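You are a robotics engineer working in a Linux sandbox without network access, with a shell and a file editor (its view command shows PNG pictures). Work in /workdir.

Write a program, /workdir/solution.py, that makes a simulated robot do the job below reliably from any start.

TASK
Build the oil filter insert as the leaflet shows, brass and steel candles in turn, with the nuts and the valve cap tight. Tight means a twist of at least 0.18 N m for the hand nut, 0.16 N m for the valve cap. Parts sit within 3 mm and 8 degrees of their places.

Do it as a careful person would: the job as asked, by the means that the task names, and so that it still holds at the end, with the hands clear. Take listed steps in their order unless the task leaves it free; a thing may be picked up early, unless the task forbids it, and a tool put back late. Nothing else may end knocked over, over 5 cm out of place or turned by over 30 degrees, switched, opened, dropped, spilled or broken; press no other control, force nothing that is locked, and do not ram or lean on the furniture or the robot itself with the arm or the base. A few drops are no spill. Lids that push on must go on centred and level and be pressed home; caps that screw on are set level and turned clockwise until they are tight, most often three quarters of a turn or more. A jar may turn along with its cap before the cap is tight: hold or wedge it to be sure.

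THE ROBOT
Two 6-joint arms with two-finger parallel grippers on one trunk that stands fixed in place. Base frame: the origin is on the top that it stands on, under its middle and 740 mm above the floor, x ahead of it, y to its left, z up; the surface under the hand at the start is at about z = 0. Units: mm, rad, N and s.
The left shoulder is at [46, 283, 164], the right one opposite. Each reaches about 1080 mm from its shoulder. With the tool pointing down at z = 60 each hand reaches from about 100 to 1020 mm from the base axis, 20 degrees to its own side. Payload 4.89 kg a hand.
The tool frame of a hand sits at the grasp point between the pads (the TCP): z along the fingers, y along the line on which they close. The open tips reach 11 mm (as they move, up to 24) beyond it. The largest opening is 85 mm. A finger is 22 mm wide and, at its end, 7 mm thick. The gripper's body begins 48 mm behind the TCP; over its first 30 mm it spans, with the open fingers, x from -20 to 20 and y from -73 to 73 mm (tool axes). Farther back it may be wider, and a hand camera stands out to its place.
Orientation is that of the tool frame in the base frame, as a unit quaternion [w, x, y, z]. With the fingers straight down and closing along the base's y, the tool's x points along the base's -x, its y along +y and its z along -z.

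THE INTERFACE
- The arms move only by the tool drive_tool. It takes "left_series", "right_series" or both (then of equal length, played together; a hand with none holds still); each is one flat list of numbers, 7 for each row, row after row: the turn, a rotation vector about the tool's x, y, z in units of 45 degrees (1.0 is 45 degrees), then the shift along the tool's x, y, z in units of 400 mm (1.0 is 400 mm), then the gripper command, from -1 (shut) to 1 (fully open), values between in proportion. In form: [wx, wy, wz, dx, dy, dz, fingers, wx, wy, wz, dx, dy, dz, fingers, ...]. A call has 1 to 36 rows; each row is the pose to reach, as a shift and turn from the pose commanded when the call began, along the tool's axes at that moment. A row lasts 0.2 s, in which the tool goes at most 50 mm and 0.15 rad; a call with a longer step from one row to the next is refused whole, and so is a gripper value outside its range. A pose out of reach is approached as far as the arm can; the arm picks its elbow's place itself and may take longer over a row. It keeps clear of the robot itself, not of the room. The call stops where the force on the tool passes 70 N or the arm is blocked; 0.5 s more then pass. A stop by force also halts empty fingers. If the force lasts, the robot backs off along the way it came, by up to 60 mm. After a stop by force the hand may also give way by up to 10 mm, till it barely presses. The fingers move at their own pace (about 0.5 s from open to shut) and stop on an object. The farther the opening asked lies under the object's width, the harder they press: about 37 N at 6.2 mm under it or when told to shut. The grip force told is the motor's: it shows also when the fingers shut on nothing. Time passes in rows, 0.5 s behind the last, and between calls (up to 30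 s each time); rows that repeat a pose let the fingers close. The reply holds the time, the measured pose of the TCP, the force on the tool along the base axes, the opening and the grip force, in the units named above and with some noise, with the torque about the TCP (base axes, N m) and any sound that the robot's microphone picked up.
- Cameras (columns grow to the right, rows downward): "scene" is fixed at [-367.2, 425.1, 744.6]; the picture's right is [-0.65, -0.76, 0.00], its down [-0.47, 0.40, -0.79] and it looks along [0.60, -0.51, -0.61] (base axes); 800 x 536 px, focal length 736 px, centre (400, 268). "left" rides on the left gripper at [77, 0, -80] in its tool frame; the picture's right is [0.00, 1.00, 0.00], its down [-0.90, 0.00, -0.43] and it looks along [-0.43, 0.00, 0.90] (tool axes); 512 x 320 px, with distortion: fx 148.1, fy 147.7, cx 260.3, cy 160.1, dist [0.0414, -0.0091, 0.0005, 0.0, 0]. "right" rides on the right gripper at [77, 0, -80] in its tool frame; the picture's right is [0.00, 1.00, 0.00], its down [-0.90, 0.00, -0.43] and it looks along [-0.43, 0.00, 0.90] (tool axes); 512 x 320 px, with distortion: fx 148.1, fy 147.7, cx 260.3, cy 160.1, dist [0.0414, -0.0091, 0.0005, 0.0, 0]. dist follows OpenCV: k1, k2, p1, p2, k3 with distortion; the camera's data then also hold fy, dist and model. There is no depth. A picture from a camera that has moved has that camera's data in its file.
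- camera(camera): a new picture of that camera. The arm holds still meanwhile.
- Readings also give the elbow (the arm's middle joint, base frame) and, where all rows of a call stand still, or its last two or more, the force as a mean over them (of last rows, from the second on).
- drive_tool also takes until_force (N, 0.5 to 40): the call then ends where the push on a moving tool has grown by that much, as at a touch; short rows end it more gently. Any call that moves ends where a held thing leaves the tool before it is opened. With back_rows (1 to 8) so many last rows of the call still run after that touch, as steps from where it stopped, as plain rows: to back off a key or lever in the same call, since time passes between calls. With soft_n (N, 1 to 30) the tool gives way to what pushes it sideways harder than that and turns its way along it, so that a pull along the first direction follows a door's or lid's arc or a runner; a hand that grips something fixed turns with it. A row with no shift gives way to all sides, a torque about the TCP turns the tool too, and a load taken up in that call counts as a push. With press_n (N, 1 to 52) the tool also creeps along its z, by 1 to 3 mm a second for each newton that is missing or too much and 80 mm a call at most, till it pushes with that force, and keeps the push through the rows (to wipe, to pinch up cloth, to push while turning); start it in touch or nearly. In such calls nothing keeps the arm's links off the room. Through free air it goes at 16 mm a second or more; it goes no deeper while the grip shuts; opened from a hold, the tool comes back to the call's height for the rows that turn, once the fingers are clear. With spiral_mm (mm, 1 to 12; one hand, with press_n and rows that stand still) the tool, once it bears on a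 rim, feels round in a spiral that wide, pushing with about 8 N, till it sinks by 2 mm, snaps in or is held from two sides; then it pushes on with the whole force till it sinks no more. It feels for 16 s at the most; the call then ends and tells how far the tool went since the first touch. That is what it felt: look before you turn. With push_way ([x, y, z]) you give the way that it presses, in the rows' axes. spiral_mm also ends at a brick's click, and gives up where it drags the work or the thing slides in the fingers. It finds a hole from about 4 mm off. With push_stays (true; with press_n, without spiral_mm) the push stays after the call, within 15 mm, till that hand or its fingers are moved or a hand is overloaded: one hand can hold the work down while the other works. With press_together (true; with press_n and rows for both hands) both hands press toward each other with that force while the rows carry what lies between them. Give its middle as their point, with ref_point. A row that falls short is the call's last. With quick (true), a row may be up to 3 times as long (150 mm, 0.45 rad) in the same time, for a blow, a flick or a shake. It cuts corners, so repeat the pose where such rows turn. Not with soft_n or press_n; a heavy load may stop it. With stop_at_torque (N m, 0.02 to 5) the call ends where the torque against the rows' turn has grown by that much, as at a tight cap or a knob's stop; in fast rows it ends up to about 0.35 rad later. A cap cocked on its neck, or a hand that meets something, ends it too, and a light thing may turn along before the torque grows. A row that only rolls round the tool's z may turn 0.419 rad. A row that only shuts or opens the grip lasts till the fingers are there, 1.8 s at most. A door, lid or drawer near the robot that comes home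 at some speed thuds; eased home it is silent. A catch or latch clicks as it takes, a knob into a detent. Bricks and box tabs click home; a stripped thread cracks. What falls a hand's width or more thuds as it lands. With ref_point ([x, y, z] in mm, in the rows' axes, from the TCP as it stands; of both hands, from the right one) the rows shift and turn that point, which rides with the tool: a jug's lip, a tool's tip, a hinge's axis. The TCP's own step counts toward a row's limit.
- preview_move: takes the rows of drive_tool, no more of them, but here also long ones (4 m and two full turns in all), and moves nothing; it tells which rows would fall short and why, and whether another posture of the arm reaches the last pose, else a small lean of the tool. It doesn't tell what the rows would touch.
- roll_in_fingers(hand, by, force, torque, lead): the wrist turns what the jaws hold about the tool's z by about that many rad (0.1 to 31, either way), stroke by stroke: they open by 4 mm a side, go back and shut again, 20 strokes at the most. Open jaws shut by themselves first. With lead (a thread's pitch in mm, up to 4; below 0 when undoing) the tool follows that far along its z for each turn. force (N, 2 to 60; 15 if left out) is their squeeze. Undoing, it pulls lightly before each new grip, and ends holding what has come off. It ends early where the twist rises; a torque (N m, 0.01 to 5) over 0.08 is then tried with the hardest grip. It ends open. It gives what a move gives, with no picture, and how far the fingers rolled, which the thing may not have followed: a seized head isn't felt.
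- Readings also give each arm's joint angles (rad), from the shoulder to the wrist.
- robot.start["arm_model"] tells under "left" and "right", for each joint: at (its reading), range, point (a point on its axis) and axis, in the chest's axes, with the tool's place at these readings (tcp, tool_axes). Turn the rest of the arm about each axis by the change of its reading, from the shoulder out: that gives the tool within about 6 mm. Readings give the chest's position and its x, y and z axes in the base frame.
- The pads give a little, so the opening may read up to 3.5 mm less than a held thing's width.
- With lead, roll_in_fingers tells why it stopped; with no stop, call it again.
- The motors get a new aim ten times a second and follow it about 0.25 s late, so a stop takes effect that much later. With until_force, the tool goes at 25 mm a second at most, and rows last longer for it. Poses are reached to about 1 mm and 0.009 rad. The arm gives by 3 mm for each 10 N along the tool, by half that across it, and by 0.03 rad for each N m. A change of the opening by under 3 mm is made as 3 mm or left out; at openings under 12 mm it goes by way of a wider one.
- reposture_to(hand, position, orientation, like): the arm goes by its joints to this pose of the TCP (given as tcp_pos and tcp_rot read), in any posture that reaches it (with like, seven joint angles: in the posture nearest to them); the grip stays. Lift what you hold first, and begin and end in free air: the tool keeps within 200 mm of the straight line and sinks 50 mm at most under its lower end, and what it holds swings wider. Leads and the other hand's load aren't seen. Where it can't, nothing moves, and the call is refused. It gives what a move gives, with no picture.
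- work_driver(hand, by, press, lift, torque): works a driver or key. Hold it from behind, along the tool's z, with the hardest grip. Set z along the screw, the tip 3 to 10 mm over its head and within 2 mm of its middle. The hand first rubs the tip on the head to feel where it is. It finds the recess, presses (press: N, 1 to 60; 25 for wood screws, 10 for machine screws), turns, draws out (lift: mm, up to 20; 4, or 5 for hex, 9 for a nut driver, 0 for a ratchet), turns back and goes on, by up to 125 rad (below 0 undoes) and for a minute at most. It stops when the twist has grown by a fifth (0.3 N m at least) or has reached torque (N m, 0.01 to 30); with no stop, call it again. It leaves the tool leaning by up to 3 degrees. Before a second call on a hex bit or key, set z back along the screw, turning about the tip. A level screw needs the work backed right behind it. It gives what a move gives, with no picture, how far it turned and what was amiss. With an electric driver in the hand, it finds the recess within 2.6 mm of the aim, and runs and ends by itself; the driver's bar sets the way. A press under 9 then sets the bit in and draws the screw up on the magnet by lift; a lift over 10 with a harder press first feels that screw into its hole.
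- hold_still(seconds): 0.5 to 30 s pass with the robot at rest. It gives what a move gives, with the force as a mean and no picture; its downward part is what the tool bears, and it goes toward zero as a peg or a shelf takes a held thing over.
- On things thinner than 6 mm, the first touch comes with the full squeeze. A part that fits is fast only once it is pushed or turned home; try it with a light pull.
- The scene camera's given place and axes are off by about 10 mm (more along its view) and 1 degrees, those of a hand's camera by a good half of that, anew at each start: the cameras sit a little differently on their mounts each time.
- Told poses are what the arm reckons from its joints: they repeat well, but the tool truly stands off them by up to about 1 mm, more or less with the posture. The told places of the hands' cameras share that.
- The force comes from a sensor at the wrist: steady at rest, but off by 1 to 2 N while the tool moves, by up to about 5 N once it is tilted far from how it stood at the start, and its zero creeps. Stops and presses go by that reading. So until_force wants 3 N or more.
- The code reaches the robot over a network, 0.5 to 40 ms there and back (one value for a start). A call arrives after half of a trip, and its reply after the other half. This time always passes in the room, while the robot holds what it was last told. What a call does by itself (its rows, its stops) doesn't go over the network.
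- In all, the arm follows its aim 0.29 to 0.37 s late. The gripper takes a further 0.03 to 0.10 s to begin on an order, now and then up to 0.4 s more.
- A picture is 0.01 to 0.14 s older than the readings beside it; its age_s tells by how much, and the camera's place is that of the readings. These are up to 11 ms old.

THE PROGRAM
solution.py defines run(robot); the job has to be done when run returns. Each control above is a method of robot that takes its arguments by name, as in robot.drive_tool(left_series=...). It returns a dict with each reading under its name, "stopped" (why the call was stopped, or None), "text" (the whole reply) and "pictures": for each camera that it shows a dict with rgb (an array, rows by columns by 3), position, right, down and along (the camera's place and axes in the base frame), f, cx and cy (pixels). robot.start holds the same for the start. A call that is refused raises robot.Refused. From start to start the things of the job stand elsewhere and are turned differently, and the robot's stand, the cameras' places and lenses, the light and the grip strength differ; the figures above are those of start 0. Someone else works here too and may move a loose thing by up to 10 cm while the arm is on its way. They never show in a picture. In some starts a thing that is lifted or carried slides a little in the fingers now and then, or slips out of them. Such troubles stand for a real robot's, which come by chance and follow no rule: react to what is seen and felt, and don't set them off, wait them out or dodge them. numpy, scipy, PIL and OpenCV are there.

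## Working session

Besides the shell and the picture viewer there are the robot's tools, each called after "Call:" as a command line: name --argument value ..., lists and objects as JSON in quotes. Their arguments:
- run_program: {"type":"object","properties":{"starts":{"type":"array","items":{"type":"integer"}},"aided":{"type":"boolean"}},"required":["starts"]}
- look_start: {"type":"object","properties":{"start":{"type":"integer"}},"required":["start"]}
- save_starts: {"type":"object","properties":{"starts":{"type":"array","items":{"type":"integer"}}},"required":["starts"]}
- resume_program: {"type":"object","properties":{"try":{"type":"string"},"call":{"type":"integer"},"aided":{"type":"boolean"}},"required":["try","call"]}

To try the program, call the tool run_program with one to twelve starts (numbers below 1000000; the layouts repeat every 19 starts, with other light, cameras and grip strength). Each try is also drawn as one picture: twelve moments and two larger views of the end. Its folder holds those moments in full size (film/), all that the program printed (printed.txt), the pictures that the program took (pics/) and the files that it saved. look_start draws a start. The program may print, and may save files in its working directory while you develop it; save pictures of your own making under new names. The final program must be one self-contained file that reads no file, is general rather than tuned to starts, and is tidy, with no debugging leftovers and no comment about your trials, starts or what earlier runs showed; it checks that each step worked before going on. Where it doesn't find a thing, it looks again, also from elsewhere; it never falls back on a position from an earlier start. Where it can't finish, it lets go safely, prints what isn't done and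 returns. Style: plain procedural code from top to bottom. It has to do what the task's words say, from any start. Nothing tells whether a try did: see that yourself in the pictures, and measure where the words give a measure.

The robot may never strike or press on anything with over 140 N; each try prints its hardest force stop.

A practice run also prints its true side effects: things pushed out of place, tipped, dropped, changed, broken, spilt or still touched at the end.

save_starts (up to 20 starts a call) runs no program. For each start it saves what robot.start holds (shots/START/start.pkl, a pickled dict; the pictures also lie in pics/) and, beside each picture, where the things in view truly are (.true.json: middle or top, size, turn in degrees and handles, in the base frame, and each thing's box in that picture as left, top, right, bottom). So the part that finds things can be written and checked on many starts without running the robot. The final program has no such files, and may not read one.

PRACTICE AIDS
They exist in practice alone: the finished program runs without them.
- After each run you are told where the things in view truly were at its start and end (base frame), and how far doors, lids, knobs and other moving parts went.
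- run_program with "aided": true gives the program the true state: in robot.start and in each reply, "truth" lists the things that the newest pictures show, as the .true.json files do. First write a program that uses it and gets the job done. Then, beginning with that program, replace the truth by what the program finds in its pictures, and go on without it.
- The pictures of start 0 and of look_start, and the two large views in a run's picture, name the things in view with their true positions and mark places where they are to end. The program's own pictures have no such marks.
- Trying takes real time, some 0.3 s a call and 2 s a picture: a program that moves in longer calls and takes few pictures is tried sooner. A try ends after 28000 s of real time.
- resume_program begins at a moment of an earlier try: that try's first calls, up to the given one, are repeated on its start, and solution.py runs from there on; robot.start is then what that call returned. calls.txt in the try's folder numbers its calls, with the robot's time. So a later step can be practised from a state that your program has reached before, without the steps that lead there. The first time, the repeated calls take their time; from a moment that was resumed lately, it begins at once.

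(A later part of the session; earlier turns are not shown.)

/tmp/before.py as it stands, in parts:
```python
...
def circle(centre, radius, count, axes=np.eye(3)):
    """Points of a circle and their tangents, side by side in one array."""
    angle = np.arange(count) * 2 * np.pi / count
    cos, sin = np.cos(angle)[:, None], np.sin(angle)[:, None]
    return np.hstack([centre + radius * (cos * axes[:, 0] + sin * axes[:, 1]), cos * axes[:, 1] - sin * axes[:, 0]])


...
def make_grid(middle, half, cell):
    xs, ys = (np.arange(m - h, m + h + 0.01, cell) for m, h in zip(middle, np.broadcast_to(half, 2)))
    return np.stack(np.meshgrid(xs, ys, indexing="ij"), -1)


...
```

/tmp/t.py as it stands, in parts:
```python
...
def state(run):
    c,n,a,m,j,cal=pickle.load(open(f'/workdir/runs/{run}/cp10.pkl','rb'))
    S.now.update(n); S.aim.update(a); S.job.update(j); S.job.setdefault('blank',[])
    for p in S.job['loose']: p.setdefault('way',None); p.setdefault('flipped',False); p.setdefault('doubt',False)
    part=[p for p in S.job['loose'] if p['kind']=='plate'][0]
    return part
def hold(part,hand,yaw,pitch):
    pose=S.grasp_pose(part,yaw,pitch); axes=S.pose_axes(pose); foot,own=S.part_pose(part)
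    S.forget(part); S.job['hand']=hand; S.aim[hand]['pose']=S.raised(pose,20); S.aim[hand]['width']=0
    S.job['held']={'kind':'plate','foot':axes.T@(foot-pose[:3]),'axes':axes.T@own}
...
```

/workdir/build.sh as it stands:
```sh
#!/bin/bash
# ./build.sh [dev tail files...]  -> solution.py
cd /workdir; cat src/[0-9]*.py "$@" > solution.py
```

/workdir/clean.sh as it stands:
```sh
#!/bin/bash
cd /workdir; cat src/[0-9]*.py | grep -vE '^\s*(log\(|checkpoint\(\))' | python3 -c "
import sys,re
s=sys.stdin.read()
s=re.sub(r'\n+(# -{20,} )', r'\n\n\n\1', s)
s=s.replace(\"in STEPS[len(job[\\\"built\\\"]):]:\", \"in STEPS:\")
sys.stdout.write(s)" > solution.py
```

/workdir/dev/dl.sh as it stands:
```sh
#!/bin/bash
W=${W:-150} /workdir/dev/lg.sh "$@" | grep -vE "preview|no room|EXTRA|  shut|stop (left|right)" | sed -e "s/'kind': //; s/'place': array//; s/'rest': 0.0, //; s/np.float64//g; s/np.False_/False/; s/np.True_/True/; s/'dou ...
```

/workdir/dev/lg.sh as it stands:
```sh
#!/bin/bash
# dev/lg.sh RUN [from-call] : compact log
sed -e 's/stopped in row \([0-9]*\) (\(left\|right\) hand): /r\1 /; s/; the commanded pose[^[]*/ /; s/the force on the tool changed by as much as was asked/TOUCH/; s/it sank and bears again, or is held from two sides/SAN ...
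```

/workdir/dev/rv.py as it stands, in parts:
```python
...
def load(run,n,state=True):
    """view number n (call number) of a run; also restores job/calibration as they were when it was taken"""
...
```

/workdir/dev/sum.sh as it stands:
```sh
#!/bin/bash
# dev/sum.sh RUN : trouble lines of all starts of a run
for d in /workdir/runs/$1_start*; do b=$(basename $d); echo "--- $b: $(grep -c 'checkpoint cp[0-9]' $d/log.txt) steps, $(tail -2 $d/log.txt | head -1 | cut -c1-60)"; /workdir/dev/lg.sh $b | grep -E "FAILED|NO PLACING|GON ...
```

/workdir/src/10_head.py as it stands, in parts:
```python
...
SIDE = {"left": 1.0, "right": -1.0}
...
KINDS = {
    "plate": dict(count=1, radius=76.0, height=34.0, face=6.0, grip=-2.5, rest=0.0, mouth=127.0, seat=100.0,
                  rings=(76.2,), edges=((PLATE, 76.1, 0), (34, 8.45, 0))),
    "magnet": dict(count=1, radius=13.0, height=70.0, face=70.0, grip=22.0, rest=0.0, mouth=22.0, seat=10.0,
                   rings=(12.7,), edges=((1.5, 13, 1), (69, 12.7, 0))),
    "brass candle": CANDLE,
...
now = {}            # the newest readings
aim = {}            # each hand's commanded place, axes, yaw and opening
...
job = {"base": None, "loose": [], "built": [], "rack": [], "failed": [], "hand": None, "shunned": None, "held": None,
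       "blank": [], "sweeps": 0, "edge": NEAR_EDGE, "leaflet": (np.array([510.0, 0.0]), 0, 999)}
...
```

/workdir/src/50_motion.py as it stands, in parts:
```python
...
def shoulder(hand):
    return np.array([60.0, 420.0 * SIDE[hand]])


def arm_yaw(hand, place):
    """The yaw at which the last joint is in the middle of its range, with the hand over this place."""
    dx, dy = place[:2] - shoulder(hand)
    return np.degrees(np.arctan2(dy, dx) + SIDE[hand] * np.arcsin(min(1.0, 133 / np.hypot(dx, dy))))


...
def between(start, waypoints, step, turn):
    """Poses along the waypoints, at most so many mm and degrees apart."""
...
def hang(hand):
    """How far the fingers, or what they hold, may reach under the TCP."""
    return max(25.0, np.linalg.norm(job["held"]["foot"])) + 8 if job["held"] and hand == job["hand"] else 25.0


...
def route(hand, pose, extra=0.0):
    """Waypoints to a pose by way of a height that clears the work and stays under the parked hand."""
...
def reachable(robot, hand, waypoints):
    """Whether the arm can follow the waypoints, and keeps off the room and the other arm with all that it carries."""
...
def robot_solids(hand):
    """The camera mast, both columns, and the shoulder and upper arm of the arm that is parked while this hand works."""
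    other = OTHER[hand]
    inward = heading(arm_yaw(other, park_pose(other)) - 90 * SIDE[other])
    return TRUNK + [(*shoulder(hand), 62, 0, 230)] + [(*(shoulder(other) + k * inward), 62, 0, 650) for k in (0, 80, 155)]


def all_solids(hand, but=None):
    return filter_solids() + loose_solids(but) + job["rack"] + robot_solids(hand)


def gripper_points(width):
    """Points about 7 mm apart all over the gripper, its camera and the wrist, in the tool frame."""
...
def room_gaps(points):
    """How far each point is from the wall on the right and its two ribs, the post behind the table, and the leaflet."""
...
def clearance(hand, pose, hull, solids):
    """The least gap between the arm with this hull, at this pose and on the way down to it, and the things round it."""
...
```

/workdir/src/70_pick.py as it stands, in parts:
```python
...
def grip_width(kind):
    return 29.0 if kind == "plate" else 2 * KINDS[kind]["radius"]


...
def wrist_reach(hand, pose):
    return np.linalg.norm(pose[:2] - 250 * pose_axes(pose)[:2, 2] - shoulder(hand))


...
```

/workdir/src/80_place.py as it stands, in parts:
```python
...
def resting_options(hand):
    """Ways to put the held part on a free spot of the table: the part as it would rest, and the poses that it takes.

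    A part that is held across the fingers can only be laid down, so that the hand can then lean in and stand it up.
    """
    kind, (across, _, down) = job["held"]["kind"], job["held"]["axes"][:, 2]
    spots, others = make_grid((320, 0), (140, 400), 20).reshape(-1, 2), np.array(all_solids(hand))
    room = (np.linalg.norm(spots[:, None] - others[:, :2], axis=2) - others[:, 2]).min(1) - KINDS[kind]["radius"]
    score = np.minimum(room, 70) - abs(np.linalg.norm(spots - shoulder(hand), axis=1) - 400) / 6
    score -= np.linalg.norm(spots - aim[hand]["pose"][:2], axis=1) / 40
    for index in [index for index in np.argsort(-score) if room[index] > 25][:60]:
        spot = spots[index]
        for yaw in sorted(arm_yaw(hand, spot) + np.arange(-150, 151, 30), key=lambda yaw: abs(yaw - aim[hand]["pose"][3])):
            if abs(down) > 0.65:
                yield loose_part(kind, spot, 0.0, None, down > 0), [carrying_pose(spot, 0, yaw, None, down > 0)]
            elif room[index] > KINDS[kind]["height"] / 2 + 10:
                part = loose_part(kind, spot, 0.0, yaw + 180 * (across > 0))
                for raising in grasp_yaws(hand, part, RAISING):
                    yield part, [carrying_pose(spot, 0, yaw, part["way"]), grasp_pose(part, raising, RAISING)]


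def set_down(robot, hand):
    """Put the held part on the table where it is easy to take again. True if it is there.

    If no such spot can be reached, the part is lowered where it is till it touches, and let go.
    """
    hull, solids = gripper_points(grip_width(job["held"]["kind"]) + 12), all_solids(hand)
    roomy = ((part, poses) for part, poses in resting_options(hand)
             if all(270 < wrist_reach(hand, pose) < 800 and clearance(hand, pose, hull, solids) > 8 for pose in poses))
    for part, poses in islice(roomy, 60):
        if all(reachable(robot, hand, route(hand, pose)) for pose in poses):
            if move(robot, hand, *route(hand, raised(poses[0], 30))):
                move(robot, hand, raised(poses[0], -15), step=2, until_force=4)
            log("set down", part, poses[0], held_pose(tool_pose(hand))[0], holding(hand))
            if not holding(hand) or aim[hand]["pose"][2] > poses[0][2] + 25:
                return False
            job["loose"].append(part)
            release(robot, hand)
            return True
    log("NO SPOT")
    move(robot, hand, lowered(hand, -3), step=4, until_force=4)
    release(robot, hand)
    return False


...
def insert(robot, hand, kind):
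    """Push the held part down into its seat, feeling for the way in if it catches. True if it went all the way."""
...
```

```bash
cd /workdir && grep "no room" runs/045_start72/log.txt | awk '{print $8,$9,$10}' | sed 's/\[//' | awk '{printf "%d,%d\n",($1+10)/20,($2-10)/20}' | uniq -c; cat > /tmp/t2.py <<'E'
import sys,re,time; sys.path.insert(0,'/workdir/dev')
from rv import *
from itertools import islice
S.log=lambda *a:None
c,n,a,m,j,cal=pickle.load(open('/workdir/runs/045_start72/cpsd.pkl','rb'))
S.now.update(n); S.aim.update(a); S.job.update(j); hand='right'
print(S.aim[hand]['pose'],S.hang(hand))
for k,(part,poses) in enumerate(islice(S.resting_options(hand),0,110,22)):
    way=S.route(hand,poses[0]); print(part['place'],np.array(way).round())
    hull=np.vstack([S.gripper_points(0),S.circle(j['held']['foot'],76,24,j['held']['axes'])[:,:3]])
    print([ (round(S.clearance(hand,p,hull,S.robot_solids(hand))),round(S.clearance(hand,p,hull,[]))) for p in S.between(way[0],way,30,15)[1:]])
E
python3 /tmp/t2.py
```

```text
     11 23,-20
     11 23,-19
     11 23,-18
     11 22,-18
     11 22,-19
      5 22,-20
[ 284.93 -432.53   53.64   -9.15   15.      0.  ] 41.9420207814329
[ 460. -400.] [[ 285. -433.  192.   -9.   15.    0.]
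 [ 458. -399.  192.  -17.   15.    0.]
 [ 458. -399.   34.  -17.   15.    0.]]
[(105, 175), (120, 150), (125, 125), (100, 100), (74, 74), (49, 49), (37, 37), (24, 24), (12, 12), (-1, -1), (-13, -13), (-25, -25)]
[ 460. -360.] [[ 285. -433.  192.   -9.   15.    0.]
 [ 458. -360.  192.  -11.   15.    0.]
 [ 458. -360.   34.  -11.   15.    0.]]
[(101, 179), (118, 158), (136, 136), (114, 114), (93, 93), (71, 71), (49, 49), (37, 37), (25, 25), (12, 12), (0, 0), (-13, -13), (-25, -25)]
[ 440. -380.] [[ 285. -433.  192.   -9.   15.    0.]
 [ 438. -379.  192.  -14.   15.    0.]
 [ 438. -379.   34.  -14.   15.    0.]]
[(102, 178), (118, 156), (134, 134), (111, 111), (89, 89), (67, 67), (54, 54), (42, 42), (30, 30), (17, 17), (5, 5), (-8, -8)]
[ 420. -360.] [[ 285. -433.  192.   -9.   15.    0.]
 [ 418. -360.  192.  -12.   15.    0.]
 [ 418. -360.   34.  -12.   15.    0.]]
[(98, 181), (118, 162), (131, 143), (123, 123), (104, 104), (85, 85), (72, 72), (60, 60), (47, 47), (35, 35), (23, 23), (10, 10)]
[ 420. -400.] [[ 285. -433.  192.   -9.   15.    0.]
 [ 418. -399.  192.  -18.   15.    0.]
 [ 418. -399.   34.  -18.   15.    0.]]
[(103, 177), (118, 154), (131, 131), (108, 108), (84, 84), (72, 72), (60, 60), (47, 47), (35, 35), (23, 23), (10, 10)]
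```

```bash
cd /workdir && python3 - <<'E'
def sub(p,a,b):
    s=open(p).read(); assert a in s,(p,a); open(p,'w').write(s.replace(a,b))
p='src/80_place.py'
sub(p,'''    spots, others = make_grid((320, 0), (140, 400), 20).reshape(-1, 2), np.array(all_solids(hand))
''','''    spots, others = make_grid((320, 0), (140, 400), 20).reshape(-1, 2), np.array(all_solids(hand))
    spots = spots[room_gaps(np.insert(spots, 2, 0, axis=1)) > KINDS[kind]["radius"] + 7]
''')
sub(p,'islice(roomy, 60)','islice(roomy, 150)')
sub(p,'''    log("NO SPOT")
''','''    log("NO SPOT")
    job["shunned"] = hand
''')
E
./clean.sh; cat > /tmp/t3.py <<'E'
import sys,re,time; sys.path.insert(0,'/workdir/dev'); sys.path.insert(0,'/tmp')
from rv import *
from itertools import islice
from t import state,hold
class R:
    Refused=RuntimeError
    def preview_move(s,**k): return {'text':''}
def first(hand):
    hull,solids=S.gripper_points(S.grip_width(S.job['held']['kind'])+12),S.all_solids(hand)
    roomy=((p,ps) for p,ps in S.resting_options(hand) if all(270<S.wrist_reach(hand,q)<800 and S.clearance(hand,q,hull,solids)>8 for q in ps))
    for k,(p,ps) in enumerate(islice(roomy,150)):
        if all(S.reachable(R(),hand,S.route(hand,q)) for q in ps): return k,p['place'],round(np.linalg.norm(p['place']-S.shoulder(hand)))
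c,n,a,m,j,cal=pickle.load(open('/workdir/runs/045_start72/cpsd.pkl','rb'))
S.now.update(n); S.aim.update(a); S.job.update(j); print('72',first('right'))
for run in sorted(os.listdir('/workdir/runs')):
    if run[:3] not in ('025','027','043') or not os.path.exists(f'/workdir/runs/{run}/cp10.pkl'): continue
    out=[]
    for hand in S.SIDE:
        part=state(run); hold(part,hand,S.arm_yaw(hand,part['place']),15); S.aim[hand]['pose'][:2]=(300,250*S.SIDE[hand]); out.append(first(hand))
    print(run,int(run.split('start')[1])%19,out,flush=True)
E
python3 /tmp/t3.py
```

```text
72 (0, array([ 400., -360.]), 345)
025_start20 1 [(0, array([420., 240.]), 402), (0, array([ 400., -340.]), 349)]
025_start23 4 [(0, array([440., 400.]), 381), (0, array([ 400., -360.]), 345)]
025_start27 8 [(0, array([460., 380.]), 402), (0, array([ 420., -400.]), 361)]
025_start32 13 [(0, array([360., 400.]), 301), (0, array([ 380., -180.]), 400)]
025_start33 14 [(0, array([440., 300.]), 398), (0, array([ 360., -400.]), 301)]
025_start34 15 [(0, array([460., 400.]), 400), (0, array([ 420., -360.]), 365)]
025_start35 16 [(0, array([460., 380.]), 402), (0, array([ 420., -320.]), 374)]
025_start36 17 [(0, array([460., 400.]), 400), (0, array([ 400., -380.]), 342)]
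025_start37 18 [(0, array([440., 300.]), 398), (0, array([ 420., -380.]), 362)]
027_start38 0 [(0, array([440., 300.]), 398), (0, array([ 440., -400.]), 381)]
027_start40 2 [(0, array([400., 400.]), 341), (0, array([ 380., -180.]), 400)]
027_start41 3 [(0, array([460., 380.]), 402), (0, array([ 420., -400.]), 361)]
027_start43 5 [(0, array([440., 300.]), 398), (0, array([ 420., -320.]), 374)]
027_start44 6 [(0, array([460., 400.]), 400), (0, array([ 420., -360.]), 365)]
027_start45 7 [(0, array([460., 360.]), 404), (0, array([ 420., -260.]), 394)]
027_start47 9 [(0, array([460., 400.]), 400), (0, array([ 420., -280.]), 386)]
027_start48 10 [(0, array([460., 380.]), 402), (0, array([ 420., -380.]), 362)]
027_start51 13 [(0, array([360., 400.]), 301), (0, array([ 380., -180.]), 400)]
027_start56 18 [(0, array([440., 300.]), 398), (0, array([ 420., -380.]), 362)]
043_start57 0 [(0, array([440., 300.]), 398), (0, array([ 420., -400.]), 361)]
043_start58 1 [(0, array([420., 240.]), 402), (0, array([ 400., -340.]), 349)]
043_start59 2 [(0, array([400., 400.]), 341), (0, array([ 380., -180.]), 400)]
043_start60 3 [(0, array([460., 380.]), 402), (0, array([ 400., -400.]), 341)]
043_start61 4 [(0, array([440., 400.]), 381), (0, array([ 400., -360.]), 345)]
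043_start62 5 [(0, array([440., 300.]), 398), (0, array([ 420., -320.]), 374)]
043_start63 6 [(0, array([460., 400.]), 400), (0, array([ 420., -360.]), 365)]
043_start64 7 [(0, array([460., 360.]), 404), (0, array([ 420., -260.]), 394)]
043_start65 8 [(0, array([460., 380.]), 402), (0, array([ 420., -400.]), 361)]
043_start66 9 [(0, array([460., 400.]), 400), (0, array([ 420., -280.]), 386)]
```

```bash
cd /workdir && ./build.sh dev/tail.py && python3 -c "import solution" && rm -rf /tmp/src_046 && cp -r src /tmp/src_046
```

```text
(no output)
```

Call:
run_program --starts '[77,79,81,83,85,86,88,89,90,91]'

```text
start 77: the program ran to its end; ended at 1067 s after 624 calls; force stops 0; side effects: none; picture: runs/046_start77/film.png
truly, at the start (base frame, mm): filter base middle [315.0, -125.0, 63.0], turned -92.0 degrees; magnet core middle [442.0, -328.0, 35.0], turned -25.0 degrees; brass filter candle middle [321.0, 41.0, 50.0], turned -96.0 degrees; steel filter candle middle [168.0, -228.0, 50.0], turned -120.0 degrees; brass filter candle middle [347.0, -14.0, 50.0], turned -89.0 degrees; steel filter candle middle [311.0, -252.0, 50.0], turned -102.0 degrees; brass filter candle middle [371.0, 43.0, 50.0], turned -103.0 degrees; steel filter candle middle [378.0, -261.0, 50.0], turned -96.0 degrees; spacer tube middle [480.0, 71.0, 39.0], turned -98.0 degrees; thick washer middle [460.0, -9.0, 16.0], turned -87.0 degrees; spacer tube middle [499.0, 134.0, 39.0], turned -104.0 degrees; thick washer middle [462.0, -64.0, 16.0], turned -87.0 degrees; spacer tube middle [357.0, 106.0, 39.0], turned -84.0 degrees; thick washer middle [465.0, -119.0, 16.0], turned -87.0 degrees; filter top plate middle [287.0, -375.0, 17.0], turned -91.0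 degrees; valve poppet middle [614.0, 79.0, 8.0], turned 114.0 degrees
truly, at the end (base frame, mm): filter base middle [315.0, -125.0, 63.0], turned -93.0 degrees; brass filter candle middle [264.0, -103.0, 59.0], turned 84.0 degrees; brass filter candle middle [360.0, -91.0, 59.0], turned -23.0 degrees; steel filter candle middle [261.0, -142.0, 59.0], turned -89.0 degrees; brass filter candle middle [322.0, -180.0, 59.0], turned -35.0 degrees; steel filter candle middle [328.0, -70.0, 59.0], turned -136.0 degrees; thick washer middle [371.0, -128.0, 108.0], turned -174.0 degrees; filter top plate middle [315.0, -125.0, 117.0], turned -93.0 degrees; valve spring middle [315.0, -125.0, 132.0], turned -73.0 degrees; hand nut middle [371.0, -127.0, 117.0], turned -154.0 degrees; hand nut middle [289.0, -75.0, 117.0], turned -78.0 degrees; hand nut middle [285.0, -172.0, 117.0], turned 104.0 degrees; valve cap middle [315.0, -125.0, 135.0], turned -133.0 degrees
The filter insert is built; its nuts and cap are tight.

start 79: the program ran to its end; ended at 1015 s after 609 calls; force stops 0; side effects: none; picture: runs/046_start79/film.png
truly, at the start (base frame, mm): filter base middle [282.0, -138.0, 63.0], turned -91.0 degrees; magnet core middle [443.0, -393.0, 35.0], turned -163.0 degrees; brass filter candle middle [121.0, -124.0, 50.0], turned -117.0 degrees; steel filter candle middle [238.0, -274.0, 50.0], turned -111.0 degrees; brass filter candle middle [275.0, -28.0, 50.0], turned -60.0 degrees; steel filter candle middle [309.0, -289.0, 50.0], turned -67.0 degrees; brass filter candle middle [387.0, 44.0, 50.0], turned -81.0 degrees; steel filter candle middle [352.0, -272.0, 50.0], turned -93.0 degrees; spacer tube middle [454.0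, 52.0, 39.0], turned -114.0 degrees; thick washer middle [433.0, -105.0, 16.0], turned -82.0 degrees; spacer tube middle [313.0, 177.0, 39.0], turned -74.0 degrees; thick washer middle [441.0, -159.0, 16.0], turned -82.0 degrees; spacer tube middle [478.0, 93.0, 39.0], turned -82.0 degrees; thick washer middle [448.0, -214.0, 16.0], turned -82.0 degrees; filter top plate middle [303.0, -435.0, 17.0], turned -25.0 degrees; valve poppet middle [311.0, 242.0, 8.0], turned -58.0 degrees
truly, at the end (base frame, mm): filter base middle [282.0, -138.0, 63.0], turned -91.0 degrees; brass filter candle middle [291.0, -193.0, 59.0], turned 1.0 degrees; steel filter candle middle [324.0, -175.0, 59.0], turned 159.0 degrees; brass filter candle middle [229.0, -118.0, 59.0], turned 54.0 degrees; steel filter candle middle [229.0, -156.0, 59.0], turned -85.0 degrees; brass filter candle middle [325.0, -102.0, 59.0], turned 169.0 degrees; steel filter candle middle [293.0, -83.0, 59.0], turned -150.0 degrees; filter top plate middle [282.0, -138.0, 117.0], turned -91.0 degrees; hand nut middle [253.0, -186.0, 117.0], turned 37.0 degrees; hand nut middle [338.0, -139.0, 117.0], turned 43.0 degrees; hand nut middle [254.0, -89.0, 117.0], turned 163.0 degrees; valve cap middle [282.0, -138.0, 135.0], turned 139.0 degrees
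The filter insert is built; its nuts and cap are tight.

start 81: the program ran to its end; ended at 1071 s after 642 calls; force stops 0; side effects: none; picture: runs/046_start81/film.png
truly, at the start (base frame, mm): filter base middle [309.0, -67.0, 63.0], turned -81.0 degrees; magnet core middle [115.0, -231.0, 35.0], turned -56.0 degrees; brass filter candle middle [140.0, 8.0, 50.0], turned -52.0 degrees; steel filter candle middle [290.0, -255.0, 50.0], turned -106.0 degrees; brass filter candle middle [342.0, 67.0, 50.0], turned -68.0 degrees; steel filter candle middle [263.0, -190.0, 50.0], turned -121.0 degrees; brass filter candle middle [406.0, 55.0, 50.0], turned -82.0 degrees; steel filter candle middle [376.0, -224.0, 50.0], turned -93.0 degrees; spacer tube middle [293.0, 102.0, 39.0], turned -104.0 degrees; thick washer middle [467.0, -17.0, 16.0], turned -91.0 degrees; spacer tube middle [455.0, 157.0, 39.0], turned -64.0 degrees; thick washer middle [466.0, -72.0, 16.0], turned -91.0 degrees; spacer tube middle [491.0, 159.0, 39.0], turned -93.0 degrees; thick washer middle [465.0, -127.0, 16.0], turned -91.0 degrees; filter top plate middle [363.0, -391.0, 17.0], turned -43.0 degrees; valve poppet middle [150.0, -38.0, 8.0], turned -153.0 degrees
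truly, at the end (base frame, mm): filter base middle [309.0, -67.0, 63.0], turned -81.0 degrees; brass filter candle middle [327.0, -120.0, 59.0], turned 55.0 degrees; steel filter candle middle [357.0, -96.0, 59.0], turned 6.0 degrees; brass filter candle middle [254.0, -56.0, 59.0], turned 19.0 degrees; steel filter candle middle [311.0, -11.0, 59.0], turned 139.0 degrees; brass filter candle middle [346.0, -25.0, 59.0], turned 165.0 degrees; steel filter candle middle [261.0, -94.0, 59.0], turned -126.0 degrees; filter top plate middle [309.0, -67.0, 117.0], turned -81.0 degrees; hand nut middle [274.0, -24.0, 117.0], turned 99.0 degrees; hand nut middle [289.0, -119.0, 117.0], turned -104.0 degrees; hand nut middle [364.0, -58.0, 117.0], turned 129.0 degrees; valve cap middle [309.0, -67.0, 135.0], turned -38.0 degrees
The filter insert is built; its nuts and cap are tight.

start 83: the program ran to its end; ended at 1254 s after 763 calls; force stops 0; side effects: none; picture: runs/046_start83/film.png
truly, at the start (base frame, mm): filter base middle [333.0, -28.0, 63.0], turned -95.0 degrees; magnet core middle [210.0, -47.0, 35.0], turned 121.0 degrees; brass filter candle middle [200.0, 76.0, 50.0], turned -69.0 degrees; steel filter candle middle [190.0, -104.0, 50.0], turned -84.0 degrees; brass filter candle middle [272.0, 84.0, 50.0], turned -71.0 degrees; steel filter candle middle [271.0, -141.0, 50.0], turned -59.0 degrees; brass filter candle middle [354.0, 126.0, 50.0], turned -94.0 degrees; steel filter candle middle [432.0, -154.0, 50.0], turned -105.0 degrees; spacer tube middle [509.0, 167.0, 39.0], turned -60.0 degrees; thick washer middle [478.0, 44.0, 16.0], turned -91.0 degrees; spacer tube middle [420.0, 164.0, 39.0], turned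 -75.0 degrees; thick washer middle [478.0, -10.0, 16.0], turned -91.0 degrees; spacer tube middle [344.0, 166.0, 39.0], turned -74.0 degrees; thick washer middle [477.0, -65.0, 16.0], turned -91.0 degrees; filter top plate middle [207.0, -296.0, 17.0], turned -75.0 degrees; valve poppet middle [326.0, 391.0, 8.0], turned -108.0 degrees
truly, at the end (base frame, mm): filter base middle [333.0, -27.0, 63.0], turned -96.0 degrees; brass filter candle middle [282.0, -3.0, 59.0], turned 101.0 degrees; steel filter candle middle [278.0, -41.0, 59.0], turned -32.0 degrees; brass filter candle middle [337.0, -83.0, 59.0], turned 144.0 degrees; steel filter candle middle [348.0, 26.0, 59.0], turned -151.0 degrees; spacer tube middle [300.0, -72.0, 61.0], turned -91.0 degrees; thick washer middle [388.0, -33.0, 108.0], turned -20.0 degrees; filter top plate middle [332.0, -27.0, 117.0], turned -96.0 degrees; valve spring middle [332.0, -28.0, 132.0], turned -125.0 degrees; hand nut middle [388.0, -33.0, 117.0], turned -55.0 degrees; hand nut middle [309.0, 24.0, 117.0], turned -124.0 degrees; hand nut middle [300.0, -73.0, 117.0], turned -95.0 degrees; valve cap middle [332.0, -27.0, 135.0], turned 61.0 degrees
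The filter insert is built; its nuts and cap are tight.

start 85: the program ran to its end; ended at 1120 s after 643 calls; force stops 0; side effects: none; picture: runs/046_start85/film.png
truly, at the start (base frame, mm): filter base middle [330.0, -14.0, 63.0], turned -97.0 degrees; magnet core middle [322.0, -291.0, 35.0], turned -40.0 degrees; brass filter candle middle [188.0, 108.0, 50.0], turned -73.0 degrees; steel filter candle middle [310.0, -203.0, 50.0], turned -77.0 degrees; brass filter candle middle [280.0, 117.0, 50.0], turned -92.0 degrees; steel filter candle middle [226.0, -152.0, 50.0], turned -60.0 degrees; brass filter candle middle [295.0, 165.0, 50.0], turned -68.0 degrees; steel filter candle middle [421.0, -184.0, 50.0], turned -81.0 degrees; spacer tube middle [393.0, 95.0, 39.0], turned -98.0 degrees; thick washer middle [465.0, 30.0, 16.0], turned -90.0 degrees; spacer tube middle [489.0, 131.0, 39.0], turned -77.0 degrees; thick washer middle [465.0, -25.0, 16.0], turned -90.0 degrees; spacer tube middle [449.0, 300.0, 39.0], turned -89.0 degrees; thick washer middle [465.0, -80.0, 16.0], turned -90.0 degrees; filter top plate middle [187.0, -273.0, 17.0], turned -86.0 degrees; valve poppet middle [238.0, 222.0, 8.0], turned 123.0 degrees
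truly, at the end (base frame, mm): filter base middle [330.0, -14.0, 63.0], turned -97.0 degrees; brass filter candle middle [280.0, 12.0, 59.0], turned 2.0 degrees; steel filter candle middle [368.0, -55.0, 59.0], turned 40.0 degrees; brass filter candle middle [332.0, -69.0, 59.0], turned -43.0 degrees; steel filter candle middle [347.0, 39.0, 59.0], turned -130.0 degrees; brass filter candle middle [377.0, 16.0, 59.0], turned 126.0 degrees; steel filter candle middle [275.0, -26.0, 59.0], turned -32.0 degrees; thick washer middle [386.0, -21.0, 108.0], turned 143.0 degrees; thick washer middle [309.0, 38.0, 108.0], turned -82.0 degrees; filter top plate middle [330.0, -13.0, 117.0], turned -97.0 degrees; hand nut middle [296.0, -58.0, 117.0], turned -38.0 degrees; hand nut middle [385.0, -21.0, 117.0], turned 126.0 degrees; hand nut middle [308.0, 38.0, 117.0], turned -98.0 degrees; valve cap middle [330.0, -13.0, 135.0], turned 111.0 degrees
The filter insert is built; its nuts and cap are tight.

start 86: the program ran to its end; ended at 1071 s after 618 calls; force stops 0; side effects: none; picture: runs/046_start86/film.png
truly, at the start (base frame, mm): filter base middle [180.0, -121.0, 63.0], turned 90.0 degrees; magnet core middle [323.0, -69.0, 35.0], turned -42.0 degrees; brass filter candle middle [271.0, 53.0, 50.0], turned -84.0 degrees; steel filter candle middle [236.0, -249.0, 50.0], turned -52.0 degrees; brass filter candle middle [404.0, -96.0, 50.0], turned -80.0 degrees; steel filter candle middle [309.0, -224.0, 50.0], turned -111.0 degrees; brass filter candle middle [313.0, 73.0, 50.0], turned -119.0 degrees; steel filter candle middle [356.0, -240.0, 50.0], turned -75.0 degrees; spacer tube middle [342.0, -3.0, 39.0], turned -110.0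 degrees; thick washer middle [469.0, -68.0, 16.0], turned -90.0 degrees; spacer tube middle [437.0, 124.0, 39.0], turned -66.0 degrees; thick washer middle [469.0, -123.0, 16.0], turned -90.0 degrees; spacer tube middle [376.0, 244.0, 39.0], turned -118.0 degrees; thick washer middle [470.0, -178.0, 16.0], turned -90.0 degrees; filter top plate middle [244.0, -492.0, 17.0], turned 66.0 degrees; valve poppet middle [241.0, 136.0, 8.0], turned 102.0 degrees
truly, at the end (base frame, mm): filter base middle [180.0, -121.0, 63.0], turned 90.0 degrees; brass filter candle middle [232.0, -141.0, 59.0], turned 148.0 degrees; steel filter candle middle [137.0, -85.0, 59.0], turned -54.0 degrees; brass filter candle middle [171.0, -66.0, 59.0], turned -79.0 degrees; steel filter candle middle [170.0, -176.0, 59.0], turned -89.0 degrees; brass filter candle middle [137.0, -157.0, 59.0], turned -173.0 degrees; steel filter candle middle [233.0, -103.0, 59.0], turned -174.0 degrees; thick washer middle [207.0, -169.0, 108.0], turned -65.0 degrees; thick washer middle [209.0, -73.0, 108.0], turned 15.0 degrees; filter top plate middle [180.0, -122.0, 117.0], turned 90.0 degrees; hand nut middle [209.0, -73.0, 117.0], turned -114.0 degrees; hand nut middle [124.0, -121.0, 117.0], turned 134.0 degrees; hand nut middle [208.0, -170.0, 117.0], turned 178.0 degrees; valve cap middle [180.0, -122.0, 135.0], turned 134.0 degrees
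The filter insert is built; its nuts and cap are tight.

start 88: the program ran to its end; ended at 1220 s after 724 calls; force stops 0; side effects: none; picture: runs/046_start88/film.png
truly, at the start (base frame, mm): filter base middle [326.0, -136.0, 63.0], turned -80.0 degrees; magnet core middle [434.0, -371.0, 35.0], turned -179.0 degrees; brass filter candle middle [144.0, -33.0, 50.0], turned -90.0 degrees; steel filter candle middle [240.0, -275.0, 50.0], turned -92.0 degrees; brass filter candle middle [310.0, 7.0, 50.0], turned -110.0 degrees; steel filter candle middle [345.0, -295.0, 50.0], turned -94.0 degrees; brass filter candle middle [396.0, -7.0, 50.0], turned -97.0 degrees; steel filter candle middle [305.0, -253.0, 50.0], turned -91.0 degrees; spacer tube middle [410.0, 66.0, 39.0], turned -88.0 degrees; thick washer middle [466.0, -104.0, 16.0], turned -87.0 degrees; spacer tube middle [341.0, 66.0, 39.0], turned -66.0 degrees; thick washer middle [469.0, -159.0, 16.0], turned -87.0 degrees; spacer tube middle [402.0, 198.0, 39.0], turned -70.0 degrees; thick washer middle [472.0, -214.0, 16.0], turned -87.0 degrees; filter top plate middle [242.0, -441.0, 17.0], turned 65.0 degrees; valve poppet middle [505.0, 15.0, 8.0], turned -140.0 degrees
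truly, at the end (base frame, mm): filter base middle [326.0, -136.0, 63.0], turned -80.0 degrees; brass filter candle middle [345.0, -189.0, 59.0], turned 29.0 degrees; steel filter candle middle [374.0, -165.0, 59.0], turned -168.0 degrees; brass filter candle middle [271.0, -127.0, 59.0], turned 8.0 degrees; steel filter candle middle [326.0, -80.0, 59.0], turned -38.0 degrees; brass filter candle middle [362.0, -93.0, 59.0], turned 146.0 degrees; steel filter candle middle [278.0, -164.0, 59.0], turned -52.0 degrees; spacer tube middle [290.0, -93.0, 61.0], turned -121.0 degrees; thick washer middle [291.0, -94.0, 108.0], turned -81.0 degrees; filter top plate middle [327.0, -137.0, 117.0], turned 40.0 degrees; hand nut middle [290.0, -93.0, 117.0], turned 167.0 degrees; hand nut middle [307.0, -189.0, 117.0], turned 64.0 degrees; hand nut middle [381.0, -127.0, 117.0], turned 170.0 degrees; valve cap middle [327.0, -137.0, 135.0], turned 107.0 degrees
The filter insert is built; its nuts and cap are tight.

start 89: the program ran to its end; ended at 1204 s after 734 calls; force stops 0; side effects: none; picture: runs/046_start89/film.png
truly, at the start (base frame, mm): filter base middle [320.0, 73.0, 63.0], turned 94.0 degrees; magnet core middle [468.0, -126.0, 35.0], turned -119.0 degrees; brass filter candle middle [222.0, 227.0, 50.0], turned -67.0 degrees; steel filter candle middle [144.0, -5.0, 50.0], turned -109.0 degrees; brass filter candle middle [352.0, 246.0, 50.0], turned -100.0 degrees; steel filter candle middle [290.0, -63.0, 50.0], turned -106.0 degrees; brass filter candle middle [401.0, 215.0, 50.0], turned -72.0 degrees; steel filter candle middle [404.0, -86.0, 50.0], turned -85.0 degrees; spacer tube middle [340.0, 190.0, 39.0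], turned -58.0 degrees; thick washer middle [465.0, 130.0, 16.0], turned -90.0 degrees; spacer tube middle [458.0, 362.0, 39.0], turned -79.0 degrees; thick washer middle [465.0, 75.0, 16.0], turned -90.0 degrees; spacer tube middle [557.0, 365.0, 39.0], turned -97.0 degrees; thick washer middle [465.0, 20.0, 16.0], turned -90.0 degrees; filter top plate middle [194.0, -217.0, 17.0], turned -47.0 degrees; valve spring middle [91.0, 208.0, 10.0], turned 79.0 degrees
truly, at the end (base frame, mm): filter base middle [319.0, 72.0, 63.0], turned 94.0 degrees; brass filter candle middle [373.0, 56.0, 59.0], turned 101.0 degrees; steel filter candle middle [274.0, 106.0, 59.0], turned 134.0 degrees; brass filter candle middle [279.0, 34.0, 59.0], turned 54.0 degrees; steel filter candle middle [313.0, 17.0, 59.0], turned -130.0 degrees; steel filter candle middle [371.0, 94.0, 59.0], turned 33.0 degrees; thick washer middle [344.0, 122.0, 108.0], turned -110.0 degrees; spacer tube middle [263.0, 69.0, 61.0], turned -112.0 degrees; filter top plate middle [319.0, 72.0, 117.0], turned -26.0 degrees; hand nut middle [350.0, 26.0, 117.0], turned 24.0 degrees; hand nut middle [344.0, 122.0, 117.0], turned 148.0 degrees; hand nut middle [263.0, 69.0, 117.0], turned 84.0 degrees; valve cap middle [319.0, 72.0, 135.0], turned -48.0 degrees
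The filter insert is built; its nuts and cap are tight.

start 90: the program ran to its end; ended at 1161 s after 672 calls; force stops 0; side effects: none; picture: runs/046_start90/film.png
truly, at the start (base frame, mm): filter base middle [223.0, -145.0, 63.0], turned -92.0 degrees; magnet core middle [166.0, -251.0, 35.0], turned 1.0 degrees; brass filter candle middle [230.0, -23.0, 50.0], turned -68.0 degrees; steel filter candle middle [330.0, -187.0, 50.0], turned -106.0 degrees; brass filter candle middle [377.0, -87.0, 50.0], turned -107.0 degrees; steel filter candle middle [300.0, -257.0, 50.0], turned -83.0 degrees; brass filter candle middle [319.0, 49.0, 50.0], turned -83.0 degrees; steel filter candle middle [401.0, -236.0, 50.0], turned -91.0 degrees; spacer tube middle [489.0, -11.0, 39.0], turned -92.0 degrees; thick washer middle [474.0, -132.0, 16.0], turned -89.0 degrees; spacer tube middle [370.0, 124.0, 39.0], turned -90.0 degrees; thick washer middle [475.0, -187.0, 16.0], turned -89.0 degrees; spacer tube middle [426.0, 121.0, 39.0], turned -114.0 degrees; thick washer middle [475.0, -242.0, 16.0], turned -89.0 degrees; filter top plate middle [241.0, -479.0, 17.0], turned 153.0 degrees; valve spring middle [500.0, 24.0, 10.0], turned -12.0 degrees
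truly, at the end (base frame, mm): filter base middle [223.0, -145.0, 63.0], turned -92.0 degrees; brass filter candle middle [267.0, -110.0, 59.0], turned -21.0 degrees; steel filter candle middle [169.0, -163.0, 59.0], turned -88.0 degrees; brass filter candle middle [231.0, -200.0, 59.0], turned 85.0 degrees; steel filter candle middle [264.0, -183.0, 59.0], turned -26.0 degrees; brass filter candle middle [171.0, -124.0, 59.0], turned -41.0 degrees; steel filter candle middle [235.0, -90.0, 59.0], turned -128.0 degrees; spacer tube middle [197.0, -95.0, 61.0], turned -69.0 degrees; thick washer middle [278.0, -147.0, 108.0], turned 111.0 degrees; filter top plate middle [223.0, -145.0, 117.0], turned 148.0 degrees; hand nut middle [196.0, -96.0, 117.0], turned 41.0 degrees; hand nut middle [279.0, -147.0, 117.0], turned 166.0 degrees; hand nut middle [193.0, -193.0, 117.0], turned -97.0 degrees; valve cap middle [223.0, -145.0, 135.0], turned 24.0 degrees
The filter insert is built; its nuts and cap are tight.

start 91: the program ran to its end; ended at 1070 s after 637 calls; force stops 0; side effects: none; picture: runs/046_start91/film.png
truly, at the start (base frame, mm): filter base middle [336.0, -148.0, 63.0], turned -90.0 degrees; magnet core middle [455.0, -358.0, 35.0], turned 25.0 degrees; brass filter candle middle [264.0, -44.0, 50.0], turned -86.0 degrees; brass filter candle middle [294.0, 16.0, 50.0], turned -118.0 degrees; brass filter candle middle [324.0, -36.0, 50.0], turned -79.0 degrees; steel filter candle middle [312.0, -288.0, 50.0], turned -101.0 degrees; spacer tube middle [344.0, 132.0, 39.0], turned -69.0 degrees; thick washer middle [467.0, -57.0, 16.0], turned -90.0 degrees; spacer tube middle [383.0, 172.0, 39.0], turned -108.0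 degrees; thick washer middle [467.0, -112.0, 16.0], turned -90.0 degrees; spacer tube middle [292.0, 187.0, 39.0], turned -127.0 degrees; thick washer middle [467.0, -167.0, 16.0], turned -90.0 degrees; filter top plate middle [287.0, -433.0, 17.0], turned -89.0 degrees; valve spring middle [325.0, 337.0, 10.0], turned 171.0 degrees; hand nut middle [521.0, 142.0, 7.0], turned -61.0 degrees; hand nut middle [287.0, 137.0, 7.0], turned 44.0 degrees
truly, at the end (base frame, mm): filter base middle [336.0, -148.0, 63.0], turned -90.0 degrees; magnet core middle [337.0, -148.0, 45.0], turned -21.0 degrees; brass filter candle middle [284.0, -129.0, 59.0], turned -58.0 degrees; steel filter candle middle [379.0, -184.0, 59.0], turned 168.0 degrees; brass filter candle middle [380.0, -111.0, 59.0], turned -138.0 degrees; steel filter candle middle [346.0, -92.0, 59.0], turned -150.0 degrees; brass filter candle middle [346.0, -203.0, 59.0], turned 17.0 degrees; steel filter candle middle [284.0, -167.0, 59.0], turned -125.0 degrees; spacer tube middle [308.0, -99.0, 61.0], turned -81.0 degrees; thick washer middle [393.0, -147.0, 108.0], turned -7.0 degrees; thick washer middle [308.0, -99.0, 108.0], turned -128.0 degrees; thick washer middle [308.0, -196.0, 108.0], turned -17.0 degrees; filter top plate middle [337.0, -148.0, 117.0], turned -90.0 degrees; hand nut middle [308.0, -99.0, 117.0], turned -52.0 degrees; hand nut middle [392.0, -148.0, 117.0], turned 145.0 degrees; hand nut middle [308.0, -196.0, 117.0], turned -143.0 degrees
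The filter insert is built; its nuts and cap are tight.
```

```bash
cd /workdir && ./clean.sh; dev/sum.sh 046; grep -c -E "JAMMED|NUDGE|faint|NO GRASP|NO SPOT" runs/046_start*/log.txt | tr '\n' ' '
```

```text
--- 046_start77: 20 steps, [624] end clock 1067.10 real 2273
--- 046_start79: 20 steps, [609] end clock 1014.60 real 2352
--- 046_start81: 20 steps, [642] end clock 1070.60 real 2297
--- 046_start83: 20 steps, [763] end clock 1253.60 real 2933
[107] DROPPED
[545] PICK FAILED True 0.00
--- 046_start85: 20 steps, [643] end clock 1120.00 real 2451
[281] PLACE FAILED 29.20 [330.8 -12.5 155.8]
--- 046_start86: 20 steps, [618] end clock 1071.30 real 2458
--- 046_start88: 20 steps, [724] end clock 1219.90 real 2543
[631] PICK FAILED False 45.50
--- 046_start89: 20 steps, [734] end clock 1203.50 real 2895
--- 046_start90: 20 steps, [672] end clock 1161.40 real 2393
--- 046_start91: 20 steps, [637] end clock 1070.20 real 2357
runs/046_start77/log.txt:0 runs/046_start79/log.txt:0 runs/046_start81/log.txt:0 runs/046_start83/log.txt:0 runs/046_start85/log.txt:0 runs/046_start86/log.txt:0 runs/046_start88/log.txt:0 runs/046_start89/log.txt:0 runs/046_start90/log.txt:0 runs/046_start91/log.txt:0 
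```

```bash
cd /workdir; W=170 dev/lg.sh 046_start85 272 300 | cut -c1-170; echo; dev/dl.sh 046_start88 622 665 | grep -v "roll " | cut -c1-140; ./clean.sh; python3 -c "import solution"; diff /tmp/solution_044.py solution.py; grep -n "#" solution.py | cut -c1-150
```

```text
[272] shut 30.00 35.70 [-0.64 0. 31.7 ]
[274] place plate None -161 gap 17.00
[276] held plate [-0.02 -0.01 -0.77 0. 0. 0.91] 0.78 other [ 0.23 -0.01 -0.1 -0.12 10.08 -1.8 ] 0.47
[276] filter [0.26 0.54 0.02] 0.94
[278] off [331.18 -12.67 131.27]
[279] stop left [ 331.51 -12.5 141.93 -159.74 -0.04 -0.11] [332. -12.3 158.7] r8 TOUCH [-0.1, 0.6, -0.4]
[279] first [331.42 -12.44 127.77] [-0.1, 0.6, -0.4]
[280] EXTRA {'the left tool went since the first touch': [-1.0, -0.3, -2.5]}
[280] SPIRAL None [330.23 -12.79 124.87] [0.1, -0.2, 4.9] 460.90
[281] stop left [ 330.8 -12.6 128.93 -160.89 0.11 -0.02] [330.8 -12.5 155.8] r3 TOUCH [1.0, -0.1, 1.7]
[281] second [330.23 -12.69 124.87] [1.0, -0.1, 1.7]
[281] PLACE FAILED 29.20 [330.8 -12.5 155.8]
[286] stop left [ 460.44 400.52 15.93 -133.47 -0.04 -0.11] [460.9 400.2 29.5] r18 TOUCH [0.0, 0.0, -2.7]
[286] set down {'kind': 'plate', 'place': array([460., 400.]), 'rest': 0.0, 'way': None, 'flipped': np.False_, 'doubt': False} [ 460.44 400.52 30.93 -133.47 -0.04 -0.11] 
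[290] grasp plate [460. 400.] None left [-133.47 0. 0. ] 41.00 score 14.00 refused 0
[292] seen [ 0.28 -0.11] None 1.00
[294] seen [-0.09 -0.46] None 0.97
[296] shut 29.20 36.20 [-0.13 -0. 31.5 ]
[298] place plate None -171 gap 17.10
[300] held plate [-0.01 0.13 -0.3 -0.07 -0.39 0.14] 0.87 other [-0.42 0.11 3.34 0.21 4.68 0.09] 0.50
[300] filter [-0.42 -0.09 -0.04] 0.84

[625] seated spring [ 326.5 -135.5 122. ] 0.63
[625] filter [-0.24 -0.11 0.05] 0.84
[625] == checkpoint cp19.pkl clock 1023.40 real 2186
[626] grasp cap [143.52 298.07] None right [162.76 -15. 0. ] 45.60 score 8.40 refused 0
[628] seen [-0.73 0.85] None 0.92
[630] seen [-1.28 -0.25] None 0.80
[631] PICK FAILED False 45.50
[647] rack 0.04 [214.52 285.66] [168. 0.]
[647] found cap [144.11 298.01] 0.00 None 0.84
[647] stock: missing {}
[659] attitude cap [0.79 0.52] [293.27 0.43 296.88 0.4 245.85 0.37]
[659] inspected {'cap', ([142.89, 298.37]), 'way': None, 'flipped': False, } 0.79
[660] grasp cap [142.89 298.37] None left [-51.09 25. 0. ] 45.60 score 5.80 refused 0
[662] seen [ 1.37 -0.63] None 0.47
[664] seen [0.3 0.59] None 0.94
1393a1394
>     spots = spots[room_gaps(np.insert(spots, 2, 0, axis=1)) > KINDS[kind]["radius"] + 7]
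1416c1417
<     for part, poses in islice(roomy, 60):
---
>     for part, poses in islice(roomy, 150):
1424a1426
>     job["shunned"] = hand
16:# A hand camera's usual place and its right, down and along axes in the tool frame.
20:# The filter's base and top plate.
23:TABLE = np.array([365.0, 610.0])        # half the table's depth and width, as far as they are searched
24:TINT = np.array([-0.11, 0.0, 0.16])     # the table's red, green and blue over its green, as logarithms
25:SURE, FAINT = 0.40, 0.17    # a sighting counts from the first score on; from the second on, it earns a close look
26:RAISING = 55        # the hand's lean as it takes a lying part in order to stand it up
27:NEAR_EDGE = -515.0  # the table's right edge, with the wall beyond it, is never nearer than this
28:SAFE = 150.0        # nothing of the job stands higher than this
29:# The camera mast and the feet of both arms, as upright cylinders: x, y, radius, foot and top.
32:# The loose parts: how many there are, the outer radius, the full height, the height of the top face, how far the
33:# fingers reach down over that face, and the height at which the part rests. "rings" are the circles on the face.
34:# "edges" are all circles that show: height, radius, and whether the near half (1), the far half (-1) or all (0).
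35:# "under" are those that show from the foot's side, for the short parts that have a right way up.
36:# "mouth" is the height of the part's foot where it meets its socket or stud, "seat" where it is home, and "deep"
37:# how far the fingers can push it where that is less: to the start of its thread, or till they touch the neck.
65:# The leaflet's order. The angles count anticlockwise from a stud; None is the middle.
72:now = {}            # the newest readings
73:aim = {}            # each hand's commanded place, axes, yaw and opening
74:# Till they are seen, the table's right edge counts as near and the leaflet as wide as the table.
77:calibration = {hand: np.zeros(6) for hand in SIDE}   # each camera's offset from its usual pose: mm and 0.01 rad
117:# ---------------------------------------------------------------- pictures
193:# ---------------------------------------------------------------- fitting outlines to edges
271:# ---------------------------------------------------------------- top-down maps
302:        # Glare bleaches a colour, so it hardly counts for the colour shares.
334:# ---------------------------------------------------------------- the base and the cameras' calibration
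395:# ---------------------------------------------------------------- finding the loose parts
616:# ---------------------------------------------------------------- moving
617:# A pose is x, y, z of the TCP, then yaw, pitch and roll; with no pitch and roll the fingers point straight down.
656:        # Past half a turn, the rotation vector keeps growing instead of flipping over.
692:        # The arm lands a little off its aim each time; the readings slowly correct the belief about that aim.
725:    # The hand crosses over and turns well clear of the mast and the leaflet, and swings round the arm's own column.
781:# ---------------------------------------------------------------- what stands in the way
921:# ---------------------------------------------------------------- looking over the table
1057:    # The parts are laid out the right way up.
1117:# ---------------------------------------------------------------- picking up
1142:        # Leaning pads reach down a low part with their lower corner.
1349:    # A part that is still held has slid by less than the pads overlapped it.
1362:# ---------------------------------------------------------------- putting in place
1467:        # The plate would hide the base, so it stops short of it for the look, and is put down for a search.
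1505:    # A washer that catches on its stud slides on by itself once it is let go.
1509:# ---------------------------------------------------------------- screwing on
1605:# ---------------------------------------------------------------- one part from the table to its place
1639:        # The poppet sinks out of sight in the plate's neck.
1669:# ---------------------------------------------------------------- the job
1686:        # Each nut draws the plate down a little and so eases the others.
```

```bash
cd /workdir && wc -l solution.py && python -c "import ast;ast.parse(open('solution.py').read());print('ok')" && grep -n "log(\|checkpoint\|open(" solution.py | head; md5sum solution.py; ls
```

```text
1712 solution.py
ok
136:        colours = np.log(sample(rgb, pixels)[sample(view["free"], pixels) > 0.99] + 8)
186:    r, g, b = (np.log(rgb[..., k] + 8) for k in range(3))
ae53cc4a67fccacc32a1e15d13ef4bd1  solution.py
build.sh
clean.sh
dev
pics
runs
shots
solution.py
src
start0
```

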